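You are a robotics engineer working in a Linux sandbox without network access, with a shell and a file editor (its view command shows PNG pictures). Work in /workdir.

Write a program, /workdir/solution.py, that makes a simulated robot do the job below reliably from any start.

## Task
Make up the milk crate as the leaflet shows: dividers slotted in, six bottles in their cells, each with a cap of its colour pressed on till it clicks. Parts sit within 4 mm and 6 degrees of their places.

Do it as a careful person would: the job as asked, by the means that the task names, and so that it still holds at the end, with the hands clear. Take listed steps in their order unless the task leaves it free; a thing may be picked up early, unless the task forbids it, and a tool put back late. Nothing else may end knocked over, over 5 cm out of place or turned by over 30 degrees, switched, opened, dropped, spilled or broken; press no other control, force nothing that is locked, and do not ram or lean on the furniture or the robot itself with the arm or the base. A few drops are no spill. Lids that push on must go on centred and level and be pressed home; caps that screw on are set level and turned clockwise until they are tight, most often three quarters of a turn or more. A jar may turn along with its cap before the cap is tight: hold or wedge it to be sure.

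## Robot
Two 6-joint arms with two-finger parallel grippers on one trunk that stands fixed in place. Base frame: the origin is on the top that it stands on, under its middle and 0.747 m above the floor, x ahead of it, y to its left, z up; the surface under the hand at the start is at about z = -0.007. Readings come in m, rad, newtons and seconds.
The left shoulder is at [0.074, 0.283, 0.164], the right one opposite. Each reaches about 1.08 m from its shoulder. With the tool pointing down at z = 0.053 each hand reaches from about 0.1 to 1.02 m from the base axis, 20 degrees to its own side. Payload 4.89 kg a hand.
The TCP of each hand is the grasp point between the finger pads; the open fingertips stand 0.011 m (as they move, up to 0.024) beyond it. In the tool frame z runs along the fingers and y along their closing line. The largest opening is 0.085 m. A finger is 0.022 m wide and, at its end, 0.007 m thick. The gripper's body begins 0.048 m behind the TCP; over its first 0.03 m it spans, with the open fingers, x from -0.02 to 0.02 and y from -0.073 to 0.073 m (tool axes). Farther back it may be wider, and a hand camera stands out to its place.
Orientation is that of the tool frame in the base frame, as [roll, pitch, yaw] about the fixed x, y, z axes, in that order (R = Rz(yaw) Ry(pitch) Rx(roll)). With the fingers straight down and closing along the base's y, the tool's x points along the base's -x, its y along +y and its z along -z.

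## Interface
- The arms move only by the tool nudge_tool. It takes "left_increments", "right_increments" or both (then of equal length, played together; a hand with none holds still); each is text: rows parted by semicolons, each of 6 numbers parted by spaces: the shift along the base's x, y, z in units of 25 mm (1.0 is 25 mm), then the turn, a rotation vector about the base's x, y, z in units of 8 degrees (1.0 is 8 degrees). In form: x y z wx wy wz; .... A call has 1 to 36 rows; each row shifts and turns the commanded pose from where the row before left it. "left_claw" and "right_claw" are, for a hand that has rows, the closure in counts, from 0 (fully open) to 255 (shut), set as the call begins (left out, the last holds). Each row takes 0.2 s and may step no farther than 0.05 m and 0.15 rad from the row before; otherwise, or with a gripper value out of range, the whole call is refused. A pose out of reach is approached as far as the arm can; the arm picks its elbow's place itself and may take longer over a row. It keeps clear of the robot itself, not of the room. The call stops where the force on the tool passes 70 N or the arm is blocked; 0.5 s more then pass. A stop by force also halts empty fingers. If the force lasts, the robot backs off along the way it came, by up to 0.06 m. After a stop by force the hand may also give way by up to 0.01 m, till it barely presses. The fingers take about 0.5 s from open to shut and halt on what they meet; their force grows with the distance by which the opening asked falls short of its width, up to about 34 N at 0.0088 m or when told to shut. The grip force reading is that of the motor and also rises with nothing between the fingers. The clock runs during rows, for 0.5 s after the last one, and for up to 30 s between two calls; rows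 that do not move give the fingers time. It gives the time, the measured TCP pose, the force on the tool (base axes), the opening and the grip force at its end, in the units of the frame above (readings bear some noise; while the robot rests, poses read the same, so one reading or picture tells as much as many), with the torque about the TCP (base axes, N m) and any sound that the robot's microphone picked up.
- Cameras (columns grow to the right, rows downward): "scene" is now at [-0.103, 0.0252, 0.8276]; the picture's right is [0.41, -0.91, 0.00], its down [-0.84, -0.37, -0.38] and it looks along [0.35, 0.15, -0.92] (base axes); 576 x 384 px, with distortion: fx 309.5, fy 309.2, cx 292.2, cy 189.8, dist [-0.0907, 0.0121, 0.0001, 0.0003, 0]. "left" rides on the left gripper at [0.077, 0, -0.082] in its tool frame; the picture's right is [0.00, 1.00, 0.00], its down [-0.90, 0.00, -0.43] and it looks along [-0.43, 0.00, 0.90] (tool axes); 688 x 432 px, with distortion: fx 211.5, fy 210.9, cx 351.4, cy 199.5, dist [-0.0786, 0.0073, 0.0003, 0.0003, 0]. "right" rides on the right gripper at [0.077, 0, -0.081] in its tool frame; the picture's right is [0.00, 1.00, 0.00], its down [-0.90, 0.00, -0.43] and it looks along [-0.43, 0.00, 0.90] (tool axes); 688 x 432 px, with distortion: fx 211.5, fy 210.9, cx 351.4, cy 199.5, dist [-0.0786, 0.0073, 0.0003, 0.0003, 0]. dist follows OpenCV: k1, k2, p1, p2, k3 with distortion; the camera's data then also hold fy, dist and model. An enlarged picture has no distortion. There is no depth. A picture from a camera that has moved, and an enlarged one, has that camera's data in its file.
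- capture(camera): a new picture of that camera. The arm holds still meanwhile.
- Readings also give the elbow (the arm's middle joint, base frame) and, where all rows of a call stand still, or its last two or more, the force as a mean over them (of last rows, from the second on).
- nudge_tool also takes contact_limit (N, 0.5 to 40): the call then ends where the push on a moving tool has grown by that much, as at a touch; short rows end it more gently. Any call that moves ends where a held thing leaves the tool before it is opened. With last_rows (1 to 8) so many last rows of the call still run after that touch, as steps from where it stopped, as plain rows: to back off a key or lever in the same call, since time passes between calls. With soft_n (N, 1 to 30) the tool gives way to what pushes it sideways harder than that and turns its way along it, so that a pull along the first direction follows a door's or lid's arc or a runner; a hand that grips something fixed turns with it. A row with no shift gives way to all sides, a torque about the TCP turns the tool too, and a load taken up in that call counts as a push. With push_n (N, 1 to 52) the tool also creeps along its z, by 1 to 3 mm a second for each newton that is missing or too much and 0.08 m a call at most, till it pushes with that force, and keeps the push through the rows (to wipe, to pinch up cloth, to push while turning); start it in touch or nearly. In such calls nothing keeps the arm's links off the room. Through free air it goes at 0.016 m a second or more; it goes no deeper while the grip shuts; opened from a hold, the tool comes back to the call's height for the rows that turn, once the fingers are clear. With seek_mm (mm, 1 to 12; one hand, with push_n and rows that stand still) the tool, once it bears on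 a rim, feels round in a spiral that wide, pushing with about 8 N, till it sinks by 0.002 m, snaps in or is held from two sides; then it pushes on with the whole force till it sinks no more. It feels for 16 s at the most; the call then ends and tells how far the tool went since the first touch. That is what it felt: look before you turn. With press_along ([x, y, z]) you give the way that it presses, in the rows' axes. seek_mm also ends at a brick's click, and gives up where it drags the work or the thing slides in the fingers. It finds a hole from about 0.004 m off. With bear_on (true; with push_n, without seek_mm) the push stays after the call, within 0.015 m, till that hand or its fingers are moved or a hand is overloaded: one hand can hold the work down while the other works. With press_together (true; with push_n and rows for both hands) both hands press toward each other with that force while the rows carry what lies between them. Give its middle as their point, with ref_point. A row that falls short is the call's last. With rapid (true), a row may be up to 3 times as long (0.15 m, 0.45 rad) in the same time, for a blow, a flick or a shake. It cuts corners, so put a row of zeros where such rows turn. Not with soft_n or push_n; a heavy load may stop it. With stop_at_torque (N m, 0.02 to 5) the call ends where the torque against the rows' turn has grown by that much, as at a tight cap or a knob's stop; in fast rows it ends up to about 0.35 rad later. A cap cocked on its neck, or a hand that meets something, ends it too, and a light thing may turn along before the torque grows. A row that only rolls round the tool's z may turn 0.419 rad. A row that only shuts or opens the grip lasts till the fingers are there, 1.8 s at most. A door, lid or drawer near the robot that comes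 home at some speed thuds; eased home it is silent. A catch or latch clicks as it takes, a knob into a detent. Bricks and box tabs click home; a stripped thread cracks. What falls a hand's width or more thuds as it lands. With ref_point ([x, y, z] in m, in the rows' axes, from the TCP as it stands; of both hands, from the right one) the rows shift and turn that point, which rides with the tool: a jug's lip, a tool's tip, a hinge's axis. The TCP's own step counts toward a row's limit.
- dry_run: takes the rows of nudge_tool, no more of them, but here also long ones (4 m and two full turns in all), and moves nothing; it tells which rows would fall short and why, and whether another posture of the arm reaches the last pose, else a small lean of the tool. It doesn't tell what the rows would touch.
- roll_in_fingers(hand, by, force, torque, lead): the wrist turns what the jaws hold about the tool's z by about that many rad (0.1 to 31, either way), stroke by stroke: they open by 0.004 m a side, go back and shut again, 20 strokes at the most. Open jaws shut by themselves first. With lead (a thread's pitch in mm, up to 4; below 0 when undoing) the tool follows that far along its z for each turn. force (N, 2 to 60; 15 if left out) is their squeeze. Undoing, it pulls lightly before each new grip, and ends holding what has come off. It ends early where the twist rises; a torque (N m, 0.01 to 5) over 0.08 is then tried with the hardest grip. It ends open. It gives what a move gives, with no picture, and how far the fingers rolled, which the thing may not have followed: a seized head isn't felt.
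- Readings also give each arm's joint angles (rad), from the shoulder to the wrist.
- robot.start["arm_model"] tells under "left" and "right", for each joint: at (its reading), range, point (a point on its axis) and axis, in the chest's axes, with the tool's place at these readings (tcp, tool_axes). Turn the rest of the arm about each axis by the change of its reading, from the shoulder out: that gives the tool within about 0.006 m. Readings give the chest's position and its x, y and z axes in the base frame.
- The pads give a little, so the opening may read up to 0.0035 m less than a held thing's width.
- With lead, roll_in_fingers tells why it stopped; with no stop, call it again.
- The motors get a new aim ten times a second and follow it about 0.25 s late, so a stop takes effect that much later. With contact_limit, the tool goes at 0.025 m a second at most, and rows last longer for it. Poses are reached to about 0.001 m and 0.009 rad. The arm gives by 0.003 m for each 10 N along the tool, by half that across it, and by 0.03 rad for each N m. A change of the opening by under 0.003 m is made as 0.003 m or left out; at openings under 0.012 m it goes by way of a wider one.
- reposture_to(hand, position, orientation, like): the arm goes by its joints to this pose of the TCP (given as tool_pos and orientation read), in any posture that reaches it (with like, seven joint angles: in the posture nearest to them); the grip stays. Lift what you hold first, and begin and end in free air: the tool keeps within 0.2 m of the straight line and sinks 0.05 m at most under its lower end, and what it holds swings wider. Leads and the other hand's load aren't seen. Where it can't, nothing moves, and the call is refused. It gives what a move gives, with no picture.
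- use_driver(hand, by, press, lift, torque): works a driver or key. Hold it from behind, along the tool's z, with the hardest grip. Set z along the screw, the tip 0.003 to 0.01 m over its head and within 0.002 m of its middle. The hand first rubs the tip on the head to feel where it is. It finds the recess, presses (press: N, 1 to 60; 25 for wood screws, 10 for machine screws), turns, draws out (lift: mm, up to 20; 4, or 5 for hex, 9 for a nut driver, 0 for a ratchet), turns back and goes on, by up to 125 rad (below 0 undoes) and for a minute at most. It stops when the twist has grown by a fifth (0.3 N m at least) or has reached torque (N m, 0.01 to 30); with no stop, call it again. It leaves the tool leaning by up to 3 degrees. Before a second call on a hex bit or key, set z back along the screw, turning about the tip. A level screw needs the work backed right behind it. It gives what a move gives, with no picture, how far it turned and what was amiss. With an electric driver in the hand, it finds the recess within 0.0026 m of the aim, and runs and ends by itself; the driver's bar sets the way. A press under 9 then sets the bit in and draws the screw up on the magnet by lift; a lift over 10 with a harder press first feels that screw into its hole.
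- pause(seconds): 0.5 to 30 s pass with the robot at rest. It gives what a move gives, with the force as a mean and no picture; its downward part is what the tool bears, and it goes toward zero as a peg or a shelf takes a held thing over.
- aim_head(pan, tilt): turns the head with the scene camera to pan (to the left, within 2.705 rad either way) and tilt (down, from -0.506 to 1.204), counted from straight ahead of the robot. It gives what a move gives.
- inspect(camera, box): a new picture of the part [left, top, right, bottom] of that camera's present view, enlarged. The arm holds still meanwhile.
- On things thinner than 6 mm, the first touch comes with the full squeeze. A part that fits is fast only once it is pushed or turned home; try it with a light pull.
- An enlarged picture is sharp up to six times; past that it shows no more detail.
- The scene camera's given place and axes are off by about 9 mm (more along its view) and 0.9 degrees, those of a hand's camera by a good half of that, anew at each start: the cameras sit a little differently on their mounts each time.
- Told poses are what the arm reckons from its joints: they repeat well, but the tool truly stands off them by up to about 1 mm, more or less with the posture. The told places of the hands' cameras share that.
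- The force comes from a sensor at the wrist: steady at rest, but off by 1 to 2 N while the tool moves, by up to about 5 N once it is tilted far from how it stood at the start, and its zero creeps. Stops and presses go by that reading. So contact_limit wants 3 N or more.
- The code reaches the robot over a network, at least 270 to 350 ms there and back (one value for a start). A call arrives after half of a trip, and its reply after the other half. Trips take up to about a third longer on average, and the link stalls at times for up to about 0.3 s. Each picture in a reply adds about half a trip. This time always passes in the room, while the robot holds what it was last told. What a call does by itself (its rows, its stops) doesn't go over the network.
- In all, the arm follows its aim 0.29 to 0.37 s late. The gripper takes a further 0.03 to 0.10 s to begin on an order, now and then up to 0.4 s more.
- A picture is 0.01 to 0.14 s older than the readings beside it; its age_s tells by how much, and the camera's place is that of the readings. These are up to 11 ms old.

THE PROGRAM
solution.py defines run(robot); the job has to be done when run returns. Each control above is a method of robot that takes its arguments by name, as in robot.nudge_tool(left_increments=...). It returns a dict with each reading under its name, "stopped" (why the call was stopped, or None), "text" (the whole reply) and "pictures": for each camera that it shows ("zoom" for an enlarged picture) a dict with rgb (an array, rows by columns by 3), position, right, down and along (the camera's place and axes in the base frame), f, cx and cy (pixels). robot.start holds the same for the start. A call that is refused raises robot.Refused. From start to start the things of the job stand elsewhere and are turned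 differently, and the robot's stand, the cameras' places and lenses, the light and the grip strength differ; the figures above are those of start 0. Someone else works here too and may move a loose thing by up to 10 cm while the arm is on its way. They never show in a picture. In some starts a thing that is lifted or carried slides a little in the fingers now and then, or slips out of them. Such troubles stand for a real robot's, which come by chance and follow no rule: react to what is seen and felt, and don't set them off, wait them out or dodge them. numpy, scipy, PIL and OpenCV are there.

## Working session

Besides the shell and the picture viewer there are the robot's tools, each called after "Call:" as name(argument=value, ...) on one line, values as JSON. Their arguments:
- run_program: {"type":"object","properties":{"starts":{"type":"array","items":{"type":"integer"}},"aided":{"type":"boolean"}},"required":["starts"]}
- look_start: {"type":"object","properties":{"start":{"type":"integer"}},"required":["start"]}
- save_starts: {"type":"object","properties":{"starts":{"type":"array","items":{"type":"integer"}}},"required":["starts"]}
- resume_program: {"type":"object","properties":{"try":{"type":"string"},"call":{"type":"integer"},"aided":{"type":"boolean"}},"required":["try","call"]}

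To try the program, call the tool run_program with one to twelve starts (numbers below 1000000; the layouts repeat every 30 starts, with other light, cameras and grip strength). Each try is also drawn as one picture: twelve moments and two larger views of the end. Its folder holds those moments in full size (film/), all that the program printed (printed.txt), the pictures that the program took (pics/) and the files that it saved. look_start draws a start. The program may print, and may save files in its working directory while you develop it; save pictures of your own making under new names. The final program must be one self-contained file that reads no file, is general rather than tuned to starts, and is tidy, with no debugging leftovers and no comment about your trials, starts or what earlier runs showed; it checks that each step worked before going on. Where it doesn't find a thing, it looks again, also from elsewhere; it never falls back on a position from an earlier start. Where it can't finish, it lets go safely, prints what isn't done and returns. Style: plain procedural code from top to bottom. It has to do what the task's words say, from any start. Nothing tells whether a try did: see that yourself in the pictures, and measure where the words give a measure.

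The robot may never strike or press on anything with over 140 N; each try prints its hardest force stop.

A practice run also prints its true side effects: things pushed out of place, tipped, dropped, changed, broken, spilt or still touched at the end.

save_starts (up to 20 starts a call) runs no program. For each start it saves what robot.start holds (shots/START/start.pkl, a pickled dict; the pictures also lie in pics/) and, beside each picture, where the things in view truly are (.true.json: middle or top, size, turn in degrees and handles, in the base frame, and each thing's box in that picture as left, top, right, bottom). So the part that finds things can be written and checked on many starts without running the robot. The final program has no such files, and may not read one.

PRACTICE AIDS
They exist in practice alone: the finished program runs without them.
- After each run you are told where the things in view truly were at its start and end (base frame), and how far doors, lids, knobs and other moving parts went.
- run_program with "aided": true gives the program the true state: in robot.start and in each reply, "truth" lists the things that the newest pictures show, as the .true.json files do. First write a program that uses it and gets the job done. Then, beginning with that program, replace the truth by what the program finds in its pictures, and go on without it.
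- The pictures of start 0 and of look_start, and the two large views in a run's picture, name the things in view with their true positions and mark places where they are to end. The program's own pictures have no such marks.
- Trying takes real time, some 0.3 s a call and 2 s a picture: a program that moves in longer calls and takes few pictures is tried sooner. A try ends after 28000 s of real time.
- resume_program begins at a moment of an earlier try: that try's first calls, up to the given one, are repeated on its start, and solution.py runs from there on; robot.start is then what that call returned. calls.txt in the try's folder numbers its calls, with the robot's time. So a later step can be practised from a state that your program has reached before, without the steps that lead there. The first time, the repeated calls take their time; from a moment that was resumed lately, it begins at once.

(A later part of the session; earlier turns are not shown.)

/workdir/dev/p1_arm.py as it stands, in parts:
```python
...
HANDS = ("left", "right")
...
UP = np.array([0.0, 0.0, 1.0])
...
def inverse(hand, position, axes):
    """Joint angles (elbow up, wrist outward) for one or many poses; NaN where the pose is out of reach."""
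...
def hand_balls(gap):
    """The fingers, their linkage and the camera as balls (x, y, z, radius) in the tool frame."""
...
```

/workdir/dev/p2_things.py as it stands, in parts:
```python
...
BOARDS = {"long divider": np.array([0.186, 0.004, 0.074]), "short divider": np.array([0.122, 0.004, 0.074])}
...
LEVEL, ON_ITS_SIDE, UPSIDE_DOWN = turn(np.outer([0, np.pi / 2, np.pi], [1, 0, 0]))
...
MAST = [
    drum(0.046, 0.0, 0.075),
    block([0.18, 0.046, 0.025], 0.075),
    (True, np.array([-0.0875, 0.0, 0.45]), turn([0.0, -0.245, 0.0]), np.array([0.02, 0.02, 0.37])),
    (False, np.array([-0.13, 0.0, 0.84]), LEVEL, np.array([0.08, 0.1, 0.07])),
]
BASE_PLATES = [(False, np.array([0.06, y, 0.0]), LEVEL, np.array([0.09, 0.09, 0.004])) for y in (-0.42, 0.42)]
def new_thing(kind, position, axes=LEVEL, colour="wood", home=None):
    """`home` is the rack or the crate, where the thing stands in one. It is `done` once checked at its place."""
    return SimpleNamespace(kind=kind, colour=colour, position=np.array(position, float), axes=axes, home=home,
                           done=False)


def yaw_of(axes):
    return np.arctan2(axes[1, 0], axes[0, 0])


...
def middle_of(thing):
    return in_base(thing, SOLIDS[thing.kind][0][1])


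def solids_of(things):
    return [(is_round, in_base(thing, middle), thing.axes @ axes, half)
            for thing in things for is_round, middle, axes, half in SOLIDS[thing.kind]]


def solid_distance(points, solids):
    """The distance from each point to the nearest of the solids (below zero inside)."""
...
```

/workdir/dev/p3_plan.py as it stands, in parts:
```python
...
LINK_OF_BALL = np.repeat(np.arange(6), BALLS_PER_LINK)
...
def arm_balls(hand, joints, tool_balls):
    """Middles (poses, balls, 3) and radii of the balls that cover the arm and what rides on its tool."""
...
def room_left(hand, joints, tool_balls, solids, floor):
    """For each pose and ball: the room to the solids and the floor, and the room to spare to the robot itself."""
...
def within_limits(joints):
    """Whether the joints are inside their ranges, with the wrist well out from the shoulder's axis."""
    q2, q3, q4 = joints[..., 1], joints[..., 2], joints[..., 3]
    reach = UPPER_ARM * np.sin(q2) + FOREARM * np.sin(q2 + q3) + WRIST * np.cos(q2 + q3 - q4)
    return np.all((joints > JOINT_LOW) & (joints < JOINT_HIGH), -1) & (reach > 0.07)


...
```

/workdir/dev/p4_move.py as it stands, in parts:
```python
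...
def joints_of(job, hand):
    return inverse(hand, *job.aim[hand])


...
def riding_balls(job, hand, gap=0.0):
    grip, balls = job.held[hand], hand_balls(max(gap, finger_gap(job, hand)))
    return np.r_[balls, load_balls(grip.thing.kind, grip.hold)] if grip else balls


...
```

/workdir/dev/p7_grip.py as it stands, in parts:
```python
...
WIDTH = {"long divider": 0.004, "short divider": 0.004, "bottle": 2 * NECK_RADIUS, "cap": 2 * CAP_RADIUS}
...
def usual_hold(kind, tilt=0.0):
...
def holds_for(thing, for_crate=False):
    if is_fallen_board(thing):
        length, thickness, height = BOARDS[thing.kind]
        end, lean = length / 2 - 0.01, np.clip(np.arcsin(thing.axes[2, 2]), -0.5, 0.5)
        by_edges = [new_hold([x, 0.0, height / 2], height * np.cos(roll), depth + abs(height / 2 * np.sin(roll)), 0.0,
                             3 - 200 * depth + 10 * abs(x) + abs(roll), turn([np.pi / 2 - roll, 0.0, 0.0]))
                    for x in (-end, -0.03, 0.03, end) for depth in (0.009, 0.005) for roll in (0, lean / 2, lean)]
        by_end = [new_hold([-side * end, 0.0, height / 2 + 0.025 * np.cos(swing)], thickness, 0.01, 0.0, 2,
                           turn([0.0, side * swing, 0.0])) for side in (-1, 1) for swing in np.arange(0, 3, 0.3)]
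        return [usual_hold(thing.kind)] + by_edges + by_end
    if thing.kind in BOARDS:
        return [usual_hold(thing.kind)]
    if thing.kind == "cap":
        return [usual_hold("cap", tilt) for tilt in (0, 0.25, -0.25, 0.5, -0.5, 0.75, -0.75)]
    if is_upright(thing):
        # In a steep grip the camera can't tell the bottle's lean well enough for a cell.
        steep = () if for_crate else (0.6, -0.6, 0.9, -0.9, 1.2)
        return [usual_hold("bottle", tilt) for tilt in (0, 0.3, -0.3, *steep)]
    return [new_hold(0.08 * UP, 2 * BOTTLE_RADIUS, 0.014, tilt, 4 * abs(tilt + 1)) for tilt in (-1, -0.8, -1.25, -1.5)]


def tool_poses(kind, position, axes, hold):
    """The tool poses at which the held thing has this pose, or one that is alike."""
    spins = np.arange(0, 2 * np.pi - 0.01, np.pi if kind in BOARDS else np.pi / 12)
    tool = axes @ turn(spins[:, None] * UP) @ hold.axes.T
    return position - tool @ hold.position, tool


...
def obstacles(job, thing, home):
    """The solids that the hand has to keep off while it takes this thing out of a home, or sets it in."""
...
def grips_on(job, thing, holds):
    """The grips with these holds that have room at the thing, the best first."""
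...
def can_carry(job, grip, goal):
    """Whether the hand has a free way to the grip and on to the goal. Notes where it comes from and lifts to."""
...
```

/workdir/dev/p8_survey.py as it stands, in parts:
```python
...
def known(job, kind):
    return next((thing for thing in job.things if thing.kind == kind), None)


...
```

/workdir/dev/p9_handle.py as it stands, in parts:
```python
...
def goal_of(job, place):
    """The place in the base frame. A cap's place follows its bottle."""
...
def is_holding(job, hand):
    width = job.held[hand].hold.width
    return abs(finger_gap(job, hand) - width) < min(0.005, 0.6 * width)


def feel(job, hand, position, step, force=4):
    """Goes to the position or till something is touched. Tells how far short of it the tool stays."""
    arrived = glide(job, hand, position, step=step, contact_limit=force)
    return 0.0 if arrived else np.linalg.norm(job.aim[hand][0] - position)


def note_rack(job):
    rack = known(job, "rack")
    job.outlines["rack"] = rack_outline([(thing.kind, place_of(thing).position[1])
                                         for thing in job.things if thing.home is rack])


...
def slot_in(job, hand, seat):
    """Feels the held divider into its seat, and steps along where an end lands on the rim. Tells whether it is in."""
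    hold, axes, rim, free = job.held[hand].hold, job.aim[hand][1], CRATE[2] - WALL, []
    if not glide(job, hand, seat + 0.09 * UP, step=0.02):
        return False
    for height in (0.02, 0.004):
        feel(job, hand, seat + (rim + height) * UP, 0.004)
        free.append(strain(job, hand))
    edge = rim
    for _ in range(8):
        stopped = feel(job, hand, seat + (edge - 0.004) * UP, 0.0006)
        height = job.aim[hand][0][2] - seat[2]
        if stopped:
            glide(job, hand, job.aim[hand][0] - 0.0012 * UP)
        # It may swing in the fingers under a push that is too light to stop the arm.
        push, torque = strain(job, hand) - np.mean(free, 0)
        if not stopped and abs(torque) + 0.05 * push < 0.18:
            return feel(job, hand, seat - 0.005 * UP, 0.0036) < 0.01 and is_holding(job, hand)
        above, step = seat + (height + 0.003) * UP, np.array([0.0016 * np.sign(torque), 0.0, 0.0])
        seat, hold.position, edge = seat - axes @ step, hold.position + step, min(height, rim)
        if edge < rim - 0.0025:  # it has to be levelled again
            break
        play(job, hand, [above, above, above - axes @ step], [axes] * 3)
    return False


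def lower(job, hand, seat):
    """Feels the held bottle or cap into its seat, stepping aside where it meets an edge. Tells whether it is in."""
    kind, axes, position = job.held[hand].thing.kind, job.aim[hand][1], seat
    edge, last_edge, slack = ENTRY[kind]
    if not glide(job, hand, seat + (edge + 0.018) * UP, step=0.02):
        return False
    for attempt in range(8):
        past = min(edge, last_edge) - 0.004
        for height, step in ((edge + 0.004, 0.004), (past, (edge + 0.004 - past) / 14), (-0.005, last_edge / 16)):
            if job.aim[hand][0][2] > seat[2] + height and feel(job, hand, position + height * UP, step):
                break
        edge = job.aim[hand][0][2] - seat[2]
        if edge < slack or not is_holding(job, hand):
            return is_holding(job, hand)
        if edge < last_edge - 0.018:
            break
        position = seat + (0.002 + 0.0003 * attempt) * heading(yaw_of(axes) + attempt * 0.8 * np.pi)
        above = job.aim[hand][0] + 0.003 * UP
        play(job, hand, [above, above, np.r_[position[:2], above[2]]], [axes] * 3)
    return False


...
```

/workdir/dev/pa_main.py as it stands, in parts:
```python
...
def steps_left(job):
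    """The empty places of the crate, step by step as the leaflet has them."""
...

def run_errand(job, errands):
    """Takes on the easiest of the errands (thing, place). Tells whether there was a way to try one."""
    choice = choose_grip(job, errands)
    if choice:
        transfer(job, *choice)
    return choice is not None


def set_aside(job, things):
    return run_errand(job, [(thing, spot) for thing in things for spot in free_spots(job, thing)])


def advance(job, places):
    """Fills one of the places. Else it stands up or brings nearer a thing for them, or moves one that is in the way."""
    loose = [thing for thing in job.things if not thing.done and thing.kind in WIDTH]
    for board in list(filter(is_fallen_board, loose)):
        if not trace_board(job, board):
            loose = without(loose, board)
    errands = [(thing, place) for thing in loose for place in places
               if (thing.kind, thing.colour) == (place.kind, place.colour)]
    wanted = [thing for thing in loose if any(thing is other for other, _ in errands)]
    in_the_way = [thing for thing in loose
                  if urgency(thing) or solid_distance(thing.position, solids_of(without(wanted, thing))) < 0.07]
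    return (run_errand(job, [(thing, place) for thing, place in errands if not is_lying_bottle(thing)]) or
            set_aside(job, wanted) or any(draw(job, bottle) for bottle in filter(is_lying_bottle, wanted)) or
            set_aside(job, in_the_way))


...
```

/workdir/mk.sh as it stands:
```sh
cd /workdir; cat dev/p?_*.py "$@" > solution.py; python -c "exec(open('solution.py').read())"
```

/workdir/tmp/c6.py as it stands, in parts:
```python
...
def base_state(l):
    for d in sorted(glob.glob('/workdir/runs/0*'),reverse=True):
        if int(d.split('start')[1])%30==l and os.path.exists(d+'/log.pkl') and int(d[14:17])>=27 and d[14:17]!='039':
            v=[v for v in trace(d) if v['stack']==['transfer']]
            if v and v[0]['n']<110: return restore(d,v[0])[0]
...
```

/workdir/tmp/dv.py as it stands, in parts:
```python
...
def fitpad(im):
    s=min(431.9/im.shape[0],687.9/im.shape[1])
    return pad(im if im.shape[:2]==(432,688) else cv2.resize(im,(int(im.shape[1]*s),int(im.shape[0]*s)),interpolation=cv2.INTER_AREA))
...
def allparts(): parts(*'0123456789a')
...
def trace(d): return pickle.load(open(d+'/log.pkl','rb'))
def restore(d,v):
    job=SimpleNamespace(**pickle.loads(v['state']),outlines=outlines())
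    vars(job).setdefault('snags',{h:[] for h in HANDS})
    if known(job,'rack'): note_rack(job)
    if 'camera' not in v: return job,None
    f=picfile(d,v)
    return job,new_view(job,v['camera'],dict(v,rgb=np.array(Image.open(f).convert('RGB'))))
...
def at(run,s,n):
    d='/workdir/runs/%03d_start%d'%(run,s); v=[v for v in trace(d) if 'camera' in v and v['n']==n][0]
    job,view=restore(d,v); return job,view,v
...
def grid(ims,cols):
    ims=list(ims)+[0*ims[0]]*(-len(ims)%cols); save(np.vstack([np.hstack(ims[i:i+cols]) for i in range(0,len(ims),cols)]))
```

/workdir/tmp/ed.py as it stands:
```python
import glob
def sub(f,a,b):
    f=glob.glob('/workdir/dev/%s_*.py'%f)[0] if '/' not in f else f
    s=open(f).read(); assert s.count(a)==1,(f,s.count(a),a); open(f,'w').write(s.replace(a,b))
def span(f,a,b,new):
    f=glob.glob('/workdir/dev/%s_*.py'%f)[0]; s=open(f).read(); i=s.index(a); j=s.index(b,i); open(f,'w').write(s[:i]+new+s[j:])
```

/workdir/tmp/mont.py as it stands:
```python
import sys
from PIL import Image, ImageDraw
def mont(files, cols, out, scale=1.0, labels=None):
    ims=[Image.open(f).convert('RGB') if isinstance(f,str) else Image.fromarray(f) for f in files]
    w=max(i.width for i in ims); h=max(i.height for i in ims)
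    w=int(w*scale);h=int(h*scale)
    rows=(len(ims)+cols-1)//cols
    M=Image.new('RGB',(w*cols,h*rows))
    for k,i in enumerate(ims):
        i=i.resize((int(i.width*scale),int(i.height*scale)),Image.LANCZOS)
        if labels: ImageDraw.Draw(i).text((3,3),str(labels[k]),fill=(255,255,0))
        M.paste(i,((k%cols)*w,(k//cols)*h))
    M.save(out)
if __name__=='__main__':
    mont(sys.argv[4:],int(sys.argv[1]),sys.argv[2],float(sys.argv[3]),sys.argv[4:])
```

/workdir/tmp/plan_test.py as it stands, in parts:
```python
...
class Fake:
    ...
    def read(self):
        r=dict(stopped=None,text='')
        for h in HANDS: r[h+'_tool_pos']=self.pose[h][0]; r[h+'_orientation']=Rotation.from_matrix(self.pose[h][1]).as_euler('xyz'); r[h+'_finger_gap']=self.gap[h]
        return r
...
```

```bash
cd /workdir && cat > tmp/g3.py <<'E'
import sys; sys.path.insert(0,'tmp')
import dv; dv.allparts(); from dv import *
L=trace('runs/047_start5014'); print([(v['n'],v['stack'][-1]) for v in L if 279<v['n']<303])
n=[v['n'] for v in L if 280<v['n']<292 and 'camera' in v]
job,view,v=at(47,5014,n[0])
print(job.aim['left'],joints_of(job,'left'),joints_of(job,'right'),job.aim['right'][0],job.reading['left_force'],job.reading['left_finger_gap'])
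p,A=job.aim['left']
for dz in (0,.03,.06,.1):
    q=inverse('left',p-dz*UP,A); r,s=room_left('left',q,riding_balls(job,'left'),solids_of(job.things),job.table); print(dz,q,r.min(),r.argmin(),s.min(),s.argmin())
ims=[fitpad(at(47,5014,k)[1].rgb) for k in n]
grid(ims,2)
print(open('runs/047_start5014/calls.txt').read().split('\n')[286:298])
job,_=restore('runs/047_start5029',[v for v in trace('runs/047_start5029') if v['n']>446][0]); 
cap=[t for t in job.things if t.kind=='cap' and not t.done][0]; place=steps_left(job)[0][0]
G=grips_on(job,cap,holds_for(cap)); print(cap.position,len(G))
for g in G[:12]: print(g.hand,g.hold.cost,g.axes[:,2],g.cost,can_carry(job,g,goal_of(job,place)),g.lookout-g.position,g.onward-g.position)
E
python tmp/g3.py
```

```text
[(287, 'sight'), (288, 'sight'), (300, 'transfer'), (302, 'close_in')]
(array([0.3651, 0.3583, 0.182 ]), array([[ 0.5204, -0.2593, -0.8136],
       [-0.1415, -0.9658,  0.2173],
       [-0.8421,  0.002 , -0.5393]])) [-0.0395  0.2244  1.8314  1.0756  1.8227  2.9736] [-0.3642 -0.4502  1.7503  1.2999  1.5702  1.0555] [ 0.3813 -0.3989  0.4095] [5.0, -0.2, -2.7] 0.0557
0 [-0.0395  0.2244  1.8314  1.0756  1.8227  2.9736] 0.050711416253437905 25 0.09348061901808388 46
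0.03 [-0.0395  0.2611  1.872   1.1529  1.8227  2.9736] 0.03976918112014062 25 0.09348061901808388 46
0.06 [-0.0395  0.3032  1.9074  1.2303  1.8227  2.9736] 0.0354863803828306 25 0.09348061901808391 46
0.1 [-0.0395  0.3672  1.9462  1.3332  1.8227  2.9736] 6.806359398064954e-05 74 0.09348061901808388 46
['287 588.5 s capture', '288 588.9 s inspect', '289 590.3 s nudge_tool', '290 591.5 s nudge_tool', '291 593.3 s nudge_tool', '292 595.8 s nudge_tool', '293 597.4 s nudge_tool', '294 599.8 s nudge_tool', '295 601.4 s nudge_tool', '296 605.2 s nudge_tool', '297 609.5 s nudge_tool', '298 611.1 s nudge_tool']
[ 0.1211 -0.0324 -0.0022] 0
```

View /workdir/tmp/m1.png

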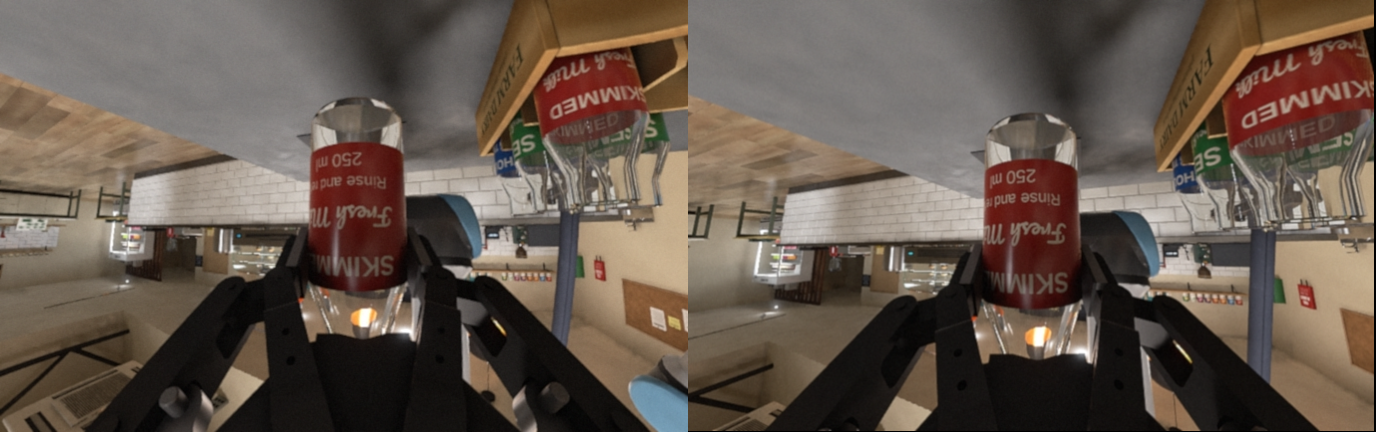

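```bash
cd /workdir && cat > tmp/g4.py <<'E'
import sys; sys.path.insert(0,'tmp')
import dv; dv.allparts(); from dv import *
L=trace('runs/047_start5014')
print([(v['n'],t['centre'],t['yaw']) for v in L for t in v.get('truth',[]) if 'leaf' in t['name']][::3])
job,view,v=at(47,5014,287); lf=known(job,'leaflet'); print(lf.position,np.degrees(yaw_of(lf.axes)),middle_of(lf))
p,A=job.aim['left']; m,r,_=arm_balls('left',inverse('left',p-.03*UP,A),hand_balls(.056))
for t in job.things: 
    d=solid_distance(m[0],solids_of([t]))-r
    if d.min()<.08: print(t.kind,t.colour,d.min(),d.argmin())
job,_=restore('runs/047_start5029',[v for v in trace('runs/047_start5029') if v['n']>446][0]); 
cap=[t for t in job.things if t.kind=='cap' and not t.done][0]
solids=obstacles(job,cap,None); R=[]
for hand in HANDS:
  for tilt in np.arange(-1,1.01,.125):
    hold=usual_hold('cap',tilt); P,A=tool_poses('cap',cap.position,cap.axes,hold)
    for i in range(len(P)):
        q=inverse(hand,np.array([P[i],P[i]-.03*A[i][:,2],P[i]-.06*A[i][:,2],P[i]+.03*UP]),A[i])
        if within_limits(q).all():
            room,spare=room_left(hand,q,hand_balls(.066),solids,job.table-.02); room[:,:len(LINK_OF_BALL)]-=.008
            R.append((min(room.min()-.003,spare.min()),hand,tilt,round(np.degrees(yaw_of(A[i]))),room.min().round(3),np.unravel_index(room.argmin(),room.shape),spare.min().round(3),np.unravel_index(spare.argmin(),spare.shape)))
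for r in sorted(R,key=lambda r:-r[0])[:12]: print(*[np.array(x) if isinstance(x,tuple) else x for x in r[1:]])
E
python tmp/g4.py
```

```text
[]
[ 0.4729 -0.0013 -0.0014] -82.96054773689893 [0.5484 0.008  0.1302]
leaflet paper 0.03976918112014062 25
crate wood 0.06421756301436828 0
bottle blue 0.06277289578171723 0
right -0.375 -58 0.008 [ 2 50] 0.003 [ 3 53]
left 0.625 107 0.004 [ 0 62] 0.001 [ 3 42]
left 0.375 122 0.008 [ 2 63] -0.001 [ 0 32]
right 0.375 122 0.008 [ 2 63] -0.001 [ 0 32]
left -0.875 -88 0.004 [ 0 50] -0.001 [ 3 52]
left 0.875 92 0.004 [ 0 63] -0.001 [ 3 41]
left 0.375 137 0.001 [ 0 29] -0.002 [ 0 32]
right 0.375 137 0.001 [ 0 29] -0.002 [ 0 32]
right 0.5 107 0.007 [ 1 63] -0.003 [ 3 42]
left 0.5 107 0.007 [ 1 63] -0.003 [ 3 42]
right -0.5 -73 0.007 [ 1 50] -0.003 [ 3 53]
left 0.375 -178 -0.001 [ 1 30] -0.001 [ 0 32]
```

```bash
cd /workdir && cat tmp/c6.py; ls shots | tr '\n' ' '
```

```text
# offline planning of the whole job on true layouts (fake robot, perfect sight). usage: c6.py starts...
import sys,time; sys.path.insert(0,'tmp')
import dv; dv.allparts(); from dv import *
def base_state(l):
    for d in sorted(glob.glob('/workdir/runs/0*'),reverse=True):
        if int(d.split('start')[1])%30==l and os.path.exists(d+'/log.pkl') and int(d[14:17])>=27 and d[14:17]!='039':
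            v=[v for v in trace(d) if v['stack']==['transfer']]
            if v and v[0]['n']<110: return restore(d,v[0])[0]
class Fake:
    def nudge_tool(self,**k):
        h='left' if 'left_increments' in k else 'right'
        p,R=self.pose[h]
        for r in np.array([r.split() for r in k[h+'_increments'].split(';')],float): p=p+r[:3]*.025; R=turn(r[3:]*np.radians(8))@R
        self.pose[h]=p,R
        if h+'_claw' in k: self.gap[h]=max(.085*(1-k[h+'_claw']/255),job.held[h].hold.width if job.held[h] else 0)
        r=dict(stopped=None,text='',heard='snap')
        for h in HANDS: r[h+'_tool_pos']=self.pose[h][0]; r[h+'_orientation']=Rotation.from_matrix(self.pose[h][1]).as_euler('xyz'); r[h+'_finger_gap']=self.gap[h]; r[h+'_force']=r[h+'_torque']=np.zeros(3)
        return r
out=[]
for n in ('look','look_closely','keep_track','measure_hold','survey'): setattr(dv,n,lambda *a:None)
dv.measure=lambda *a:True; dv.square_up=lambda j,h,s:s; dv.calibrate_hand=lambda j,h:j.calibrated.append(h)
def srch(job):
    out.append('SEARCH'); raise StopIteration
dv.search=srch; _t=dv.transfer
def tr(job,g,p):
    if not p.home or g.hold.cost>2: out.append('%s%s:%s%.1f'%(g.thing.kind[0],g.hand[0],'' if p.home else 'stand' if is_upright(p) else 'LAY',g.hold.cost))
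    _t(job,g,p)
    if p.home and not g.thing.done: out.append('fail')
_d=dv.draw; dv.draw=lambda j,b:out.append('DRAW') or _d(j,b)
dv.transfer=tr; _s=dv.steps_left
if not os.environ.get('CAPS'): dv.steps_left=lambda job:[s for s in _s(job) if s[0].kind!='cap']
for s in map(int,sys.argv[1:]):
    job=base_state(s%30); T=truth_things(sum([json.load(open(f))['things'] for f in glob.glob('/workdir/shots/%d/pics/*.true.json'%s)],[]))
    dz=job.table-[t for t in T if t.kind=='crate'][0].position[2]; B=[t for t in job.things if t.kind=='bottle']
    for t in sorted([t for t in T if t.kind=='bottle'],key=lambda t:t.tilt):
        b=min([b for b in B if b.colour==t.colour],key=lambda b:np.linalg.norm(middle_of(b)-t.centre)); B=without(B,b)
        b.position,b.axes=t.position+dz*UP,t.axes
        if os.environ.get('FLIP') and t.tilt>45: b.axes=turn(np.pi*UP)@t.axes; b.position=t.centre+dz*UP-.073*b.axes[:,2]
    rb=job.robot=Fake(); rb.pose=dict(job.aim); rb.gap={h:.085 for h in HANDS}; out.clear(); t0=time.time()
    try: dv.make_up(job)
    except StopIteration: pass
    print(s,s%30,'OK' if not dv.steps_left(job) else 'NOT DONE',*out,'%.0f s'%(time.time()-t0),flush=True)
0 1 10 11 12 13 14 15 16 17 19 2 20 21 22 23 24 25 26 27 29 3 3001 3004 3012 3015 3031 3034 3036 3042 3045 3061 3064 3066 3072 3075 3091 3094 3096 3102 3121 3124 3126 3154 3184 3195 3225 3285 3345 3375 3405 3465 3495 3525 4 5 6 7 8 9 
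```

```bash
cd /workdir && cat > tmp/e21.py <<'E'
import sys; sys.path.insert(0,'/workdir/tmp')
from ed import *
sub('p7','for tilt in (0, 0.25, -0.25, 0.5, -0.5, 0.75, -0.75)]','for tilt in np.linspace(-0.75, 0.75, 13)]')
sub('p9','return feel(job, hand, seat - 0.005 * UP, 0.0036) < 0.01 and is_holding(job, hand)',
 'return touch_down(job, hand, seat) < 0.015 and is_holding(job, hand)')
sub('p9','''def note_rack(job):''','''def touch_down(job, hand, seat):
    """Goes down till something is touched, slowly near the seat. Tells how high over the seat that was."""
    for height, step in ((0.006, 0.0036), (-0.005, 0.0012)):
        if feel(job, hand, seat + height * UP, step):
            break
    return job.aim[hand][0][2] - seat[2]


def note_rack(job):''')
E
cat > tmp/g5.py <<'E'
import sys,time; sys.path.insert(0,'tmp')
exec(open('tmp/c6.py').read().split('class Fake')[0])
for l in map(int,sys.argv[1:]):
    job=base_state(l)
    if not job: continue
    job.calibrated=list(HANDS)
    job.things=[t for t in job.things if t.kind not in('bottle',*BOARDS)]+[goal_of(job,p) for s in steps_left(job) for p in s if p.kind=='bottle']
    o=[]
    for c in job.things:
        if c.kind=='cap':
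            d=solid_distance(c.position,solids_of([known(job,'crate')])); t0=time.time()
            G=grips_on(job,c,[usual_hold('cap',t) for t in np.linspace(-.75,.75,13)])
            if len(G)<120: o.append('%s d%.2f n%d c%.1f'%(c.position[:2].round(2),d,len(G),G[0].hold.cost if G else 9))
    print(l,*o,'%.1f'%(time.time()-t0),flush=True)
E
python tmp/g5.py $(seq 0 14) > tmp/o1 & python tmp/g5.py $(seq 15 29) > tmp/o2; wait; cat tmp/o1 tmp/o2
```

```text
0 0.5
1 0.5
2 [ 0.22 -0.39] d0.13 n104 c0.0 [ 0.15 -0.31] d0.13 n12 c1.0 0.6
3 0.9
4 [ 0.09 -0.06] d0.16 n44 c1.5 0.6
5 [ 0.1  -0.26] d0.20 n105 c0.0 0.4
6 [ 0.15 -0.28] d0.15 n88 c0.0 [ 0.18 -0.46] d0.30 n19 c2.5 0.7
7 [ 0.18 -0.49] d0.37 n32 c2.5 0.8
8 0.4
9 0.8
10 [0.07 0.08] d0.17 n46 c1.0 0.9
11 0.4
12 [0.12 0.04] d0.12 n36 c1.5 0.6
13 [ 0.17 -0.38] d0.30 n16 c1.5 0.6
14 [ 0.44 -0.01] d0.05 n68 c0.5 [ 0.16 -0.3 ] d0.28 n74 c0.5 0.5
15 [ 0.11 -0.03] d0.18 n45 c2.0 0.5
16 [ 0.09 -0.09] d0.13 n75 c0.5 [ 0.08 -0.31] d0.18 n16 c2.5 0.4
17 [0.45 0.05] d0.05 n77 c0.0 [ 0.14 -0.04] d0.11 n59 c1.0 0.8
19 [ 0.12 -0.03] d0.09 n2 c1.5 [0.41 0.03] d0.04 n53 c1.0 0.6
20 [ 0.21 -0.08] d0.05 n119 c0.5 0.6
21 0.5
22 0.5
23 [ 0.15 -0.01] d0.17 n118 c1.0 [ 0.16 -0.34] d0.26 n40 c1.5 0.6
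24 [ 0.01 -0.29] d0.41 n35 c1.0 [0.11 0.07] d0.21 n93 c1.0 [ 0.08 -0.07] d0.23 n47 c1.0 0.4
25 [ 0.13 -0.29] d0.11 n21 c1.0 0.6
26 [ 0.04 -0.09] d0.16 n39 c0.5 [0.1  0.06] d0.11 n45 c1.5 0.6
27 [ 0.14 -0.28] d0.18 n101 c0.0 [ 0.21 -0.42] d0.29 n73 c0.5 0.4
29 [ 0.21 -0.42] d0.20 n55 c0.5 [ 0.21 -0.53] d0.32 n63 c1.5 0.4
```

```bash
cd /workdir && cat > tmp/e21.py <<'E'
import sys; sys.path.insert(0,'/workdir/tmp')
from ed import *
sub('p7','for tilt in (0, 0.25, -0.25, 0.5, -0.5, 0.75, -0.75)]','for tilt in np.linspace(-0.75, 0.75, 13)]')
sub('p9','0.0036) < 0.01 and is_holding','0.0036) < 0.02 and is_holding')
sub('p9','''        past = min(edge, last_edge) - 0.004
        for height, step in ((edge + 0.004, 0.004), (past, (edge + 0.004 - past) / 14), (-0.005, last_edge / 16)):
''','''        near, past = edge + 0.004, min(edge, last_edge) - 0.004
        for height, step in ((near, 0.004), (past, (near - past) / 14), (0.007, 0.0036), (-0.005, 0.0007)):
''')
sub('pa','''def run_errand(job''','''def hemmed_in(job):
    """The caps near the crate that a hand could hardly get at once the bottles stand in it."""
    later = SimpleNamespace(**vars(job))
    later.things = ([thing for thing in job.things if thing.done or thing.kind != "bottle"] +
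                    [goal_of(job, place) for step in steps_left(job) for place in step if place.kind == "bottle"])
    return [cap for cap in job.things if cap.kind == "cap" and
            solid_distance(cap.position, solids_of([known(job, "crate")])) < 0.12 and
            len(grips_on(later, cap, holds_for(cap))) < 8]


def run_errand(job''')
sub('pa','''    loose = [thing for thing in job.things if not thing.done and thing.kind in WIDTH]
''','''    if places[0].kind == "bottle" and set_aside(job, hemmed_in(job)):
        return True
    loose = [thing for thing in job.things if not thing.done and thing.kind in WIDTH]
''')
E
python tmp/e21.py && (CAPS=1 python tmp/c6.py 19 2 14 > tmp/o1 & CAPS=1 python tmp/c6.py 17 25 26 > tmp/o2; wait; cat tmp/o1 tmp/o2)
cat > tmp/g6.py <<'E'
import sys,time; sys.path.insert(0,'tmp')
exec(open('tmp/c6.py').read().split('class Fake')[0])
job=base_state(int(sys.argv[1])); job.calibrated=list(HANDS)
job.things=[t for t in job.things if t.kind not in('bottle','cap',*BOARDS)]+[goal_of(job,p) for s in steps_left(job) for p in s if p.kind=='bottle']
for x in np.arange(.5,-.03,-.035):
    row=''
    for y in np.arange(.2,-.6,-.035):
        c=new_thing('cap',[x,y,job.table],LEVEL,'red')
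        if solid_distance(c.position+.002*UP,solids_of(job.things)+MAST+BASE_PLATES)<.022: row+='# '; continue
        n=0
        for t in (0,.25,-.25,.5,-.5,.125,-.125,.375,-.375,.625,-.625,.75,-.75):
            n+=len(grips_on(job,c,[usual_hold('cap',t)]))
            if n>5: break
        row+='. ' if n>5 else '%d '%n
    print('%.2f'%x,row,flush=True)
E
python tmp/g6.py 19 > tmp/o1 & python tmp/g6.py 6 > tmp/o2; wait; paste tmp/o1 tmp/o2;  grep -h "MOVED.* cap" runs/0[234]*/printed.txt | tr -s ' ' | cut -c1-100 | head -40
```

```text
19 19 OK cr:stand2.0 38 s
2 2 OK 36 s
14 14 OK 36 s
17 17 OK 39 s
25 25 OK 33 s
26 26 OK 39 s
0.50 . . # # # # # # # # # # # # # # . . . . . . . 	0.50 . . # # # # # # # . . . # # # # # . . . . . . 
0.46 . . . . . . . . # # # # # # # # . . . . . . . 	0.46 . . # . . . . . . . . . # # # # # . . . . . . 
0.43 . . . . . . . . . . # # # # # . . . . . . . . 	0.43 . . . . . . . . . . . . . # # # # . . . . . . 
0.39 . . . . . . . . . . # # # # # . . . . . . . . 	0.39 . . . . . . . . . . . . . # # # # # . . . . . 
0.36 . . . # # # # # # # # # # # # . . . . . . . . 	0.36 . . . . . . . # # # . . . # # # . . . . . . . 
0.32 . . . # # # # # # # # # # # # . . . . . . . . 	0.32 . . . . . . . # # # # # . . . . . . . . . . . 
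0.29 . . . # # # # # # # 4 # # # # . . . . . . . . 	0.29 . . . . . . # # # # # # . . . . . . . . . . . 
0.25 . . . # # # # # # # . . . . . . . . . . . . . 	0.25 . . . . . . # # # # # # . . . . . . . . . . . 
0.22 . . . # # # # # # # . . . . . . . . . . . . . 	0.22 . . . . . # # # # # # . . . . . . . . . . . . 
0.18 . . . . . 2 0 0 # # . . . . . . . . . . . . . 	0.18 . . . . . # # # # # # . . . . . . . . . . . . 
0.15 . . . . . . 0 4 . . . . . . . # # # # # # . . 	0.15 . . . . . 0 # # # # . . . . . # # # # # # . . 
0.11 . . . . . . 0 . . . . . . . . # # # # # # . . 	0.11 . . . . . 1 0 0 # # . . . . . # # # # # # . . 
0.08 . . . . . 0 0 5 . . . . . . . # # # # # # . . 	0.08 . . . . . 0 0 0 0 . . . . . . # # # # # # . . 
0.04 . . . . 1 # # # . . . . . . . # # # # # # . . 	0.04 . . . . 1 # # # . . . . . . . # # # # # # . . 
0.01 . . . . # # # # . . . . . . . # # # # # # . . 	0.01 . . . . # # # # 4 . . . . . . # # # # # # . . 
-0.03 . . . . # # # # . . . . . . . # # # # # # . . 	-0.03 . . . . # # # # . . . . . . . # # # # # # . . 
 465.2 MOVED cap blue [ 0.097 -0.167 -0.003] [ 0.089 -0.108 -0.003] 0 2.0
 470.8 MOVED cap blue [ 0.089 -0.108 -0.003] [ 0.083 -0.07 -0.003] 0 -2.0
 68.7 #34 !MOVED blue cap [ 0.296 -0.217 0.002] [ 0.289 -0.239 0.002] err -4.2 -16.8 -4.0
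3504.3 #2346 !MOVED red cap [ 0.142 -0.082 0.006] [ 0.13 -0.091 0.006] err -1.4 -2.4 -0.0
 553.5 #266 !MOVED red cap [ 0.232 -0.181 0.005] [ 0.32 -0.19 0.005] err 1.6 -0.6 1.0
 617.9 #313 !MOVED green cap [ 0.463 -0.38 0.004] [ 0.38 -0.364 0.004] err 0.2 -0.2 1.0
 683.3 #331 !MOVED green cap [ 0.148 -0.277 -0.002] [ 0.102 -0.313 -0.002] err 0.2 -1.8 1.1
 697.6 #355 !MOVED green cap [ 0.148 -0.277 -0.002] [ 0.163 -0.34 -0.002] err 0.8 -2.0 0.9
 138.2 #65 !MOVED green cap [ 0.373 -0.47 0.005] [ 0.373 -0.475 0.005] err 2.1 -4.1 0.3
 179.3 #92 !MOVED red cap [ 0.315 -0.352 0.008] [ 0.257 -0.33 0.008] err 0.2 -3.5 2.1
 206.7 #104 !MOVED red cap [ 0.315 -0.352 0.008] [ 0.256 -0.325 0.008] err -1.1 1.2 2.1
 170.6 #82 !MOVED red cap [ 0.346 -0.027 0.002] [ 0.31 -0.061 0.002] err 0.2 -0.4 0.6
 538.0 #267 !MOVED red cap [ 0.094 -0.061 0.003] [ 0.107 -0.066 0.003] err 12.8 -5.5 0.9
 694.4 #349 !MOVED blue cap [ 0.305 -0.287 -0.001] [ 0.327 -0.226 -0.001] err -1.5 -3.8 0.9
 510.0 #266 !MOVED red cap [ 0.247 -0.292 0.002] [ 0.227 -0.293 0.002] err -19.9 -2.0 0.4
 538.6 #280 !MOVED red cap [ 0.227 -0.293 0.002] [ 0.247 -0.292 0.002] err -0.5 -0.8 0.4
 719.1 #378 !MOVED red cap [ 0.341 -0.45 -0.002] [ 0.397 -0.461 -0.002] err 0.4 0.6 1.1
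 727.2 #381 !MOVED red cap [ 0.397 -0.462 -0.002] [ 0.415 -0.467 -0.002] err 0.3 -0.6 1.1
```

```bash
cd /workdir && sh mk.sh && awk 'length>120' solution.py | wc -l && tail -3 solution.py
```

```text
0
        print("Not done:", ", ".join(f"{place.colour} {place.kind}" for step in steps_left(job) for place in step))
    else:
        print("The crate is made up.")
```

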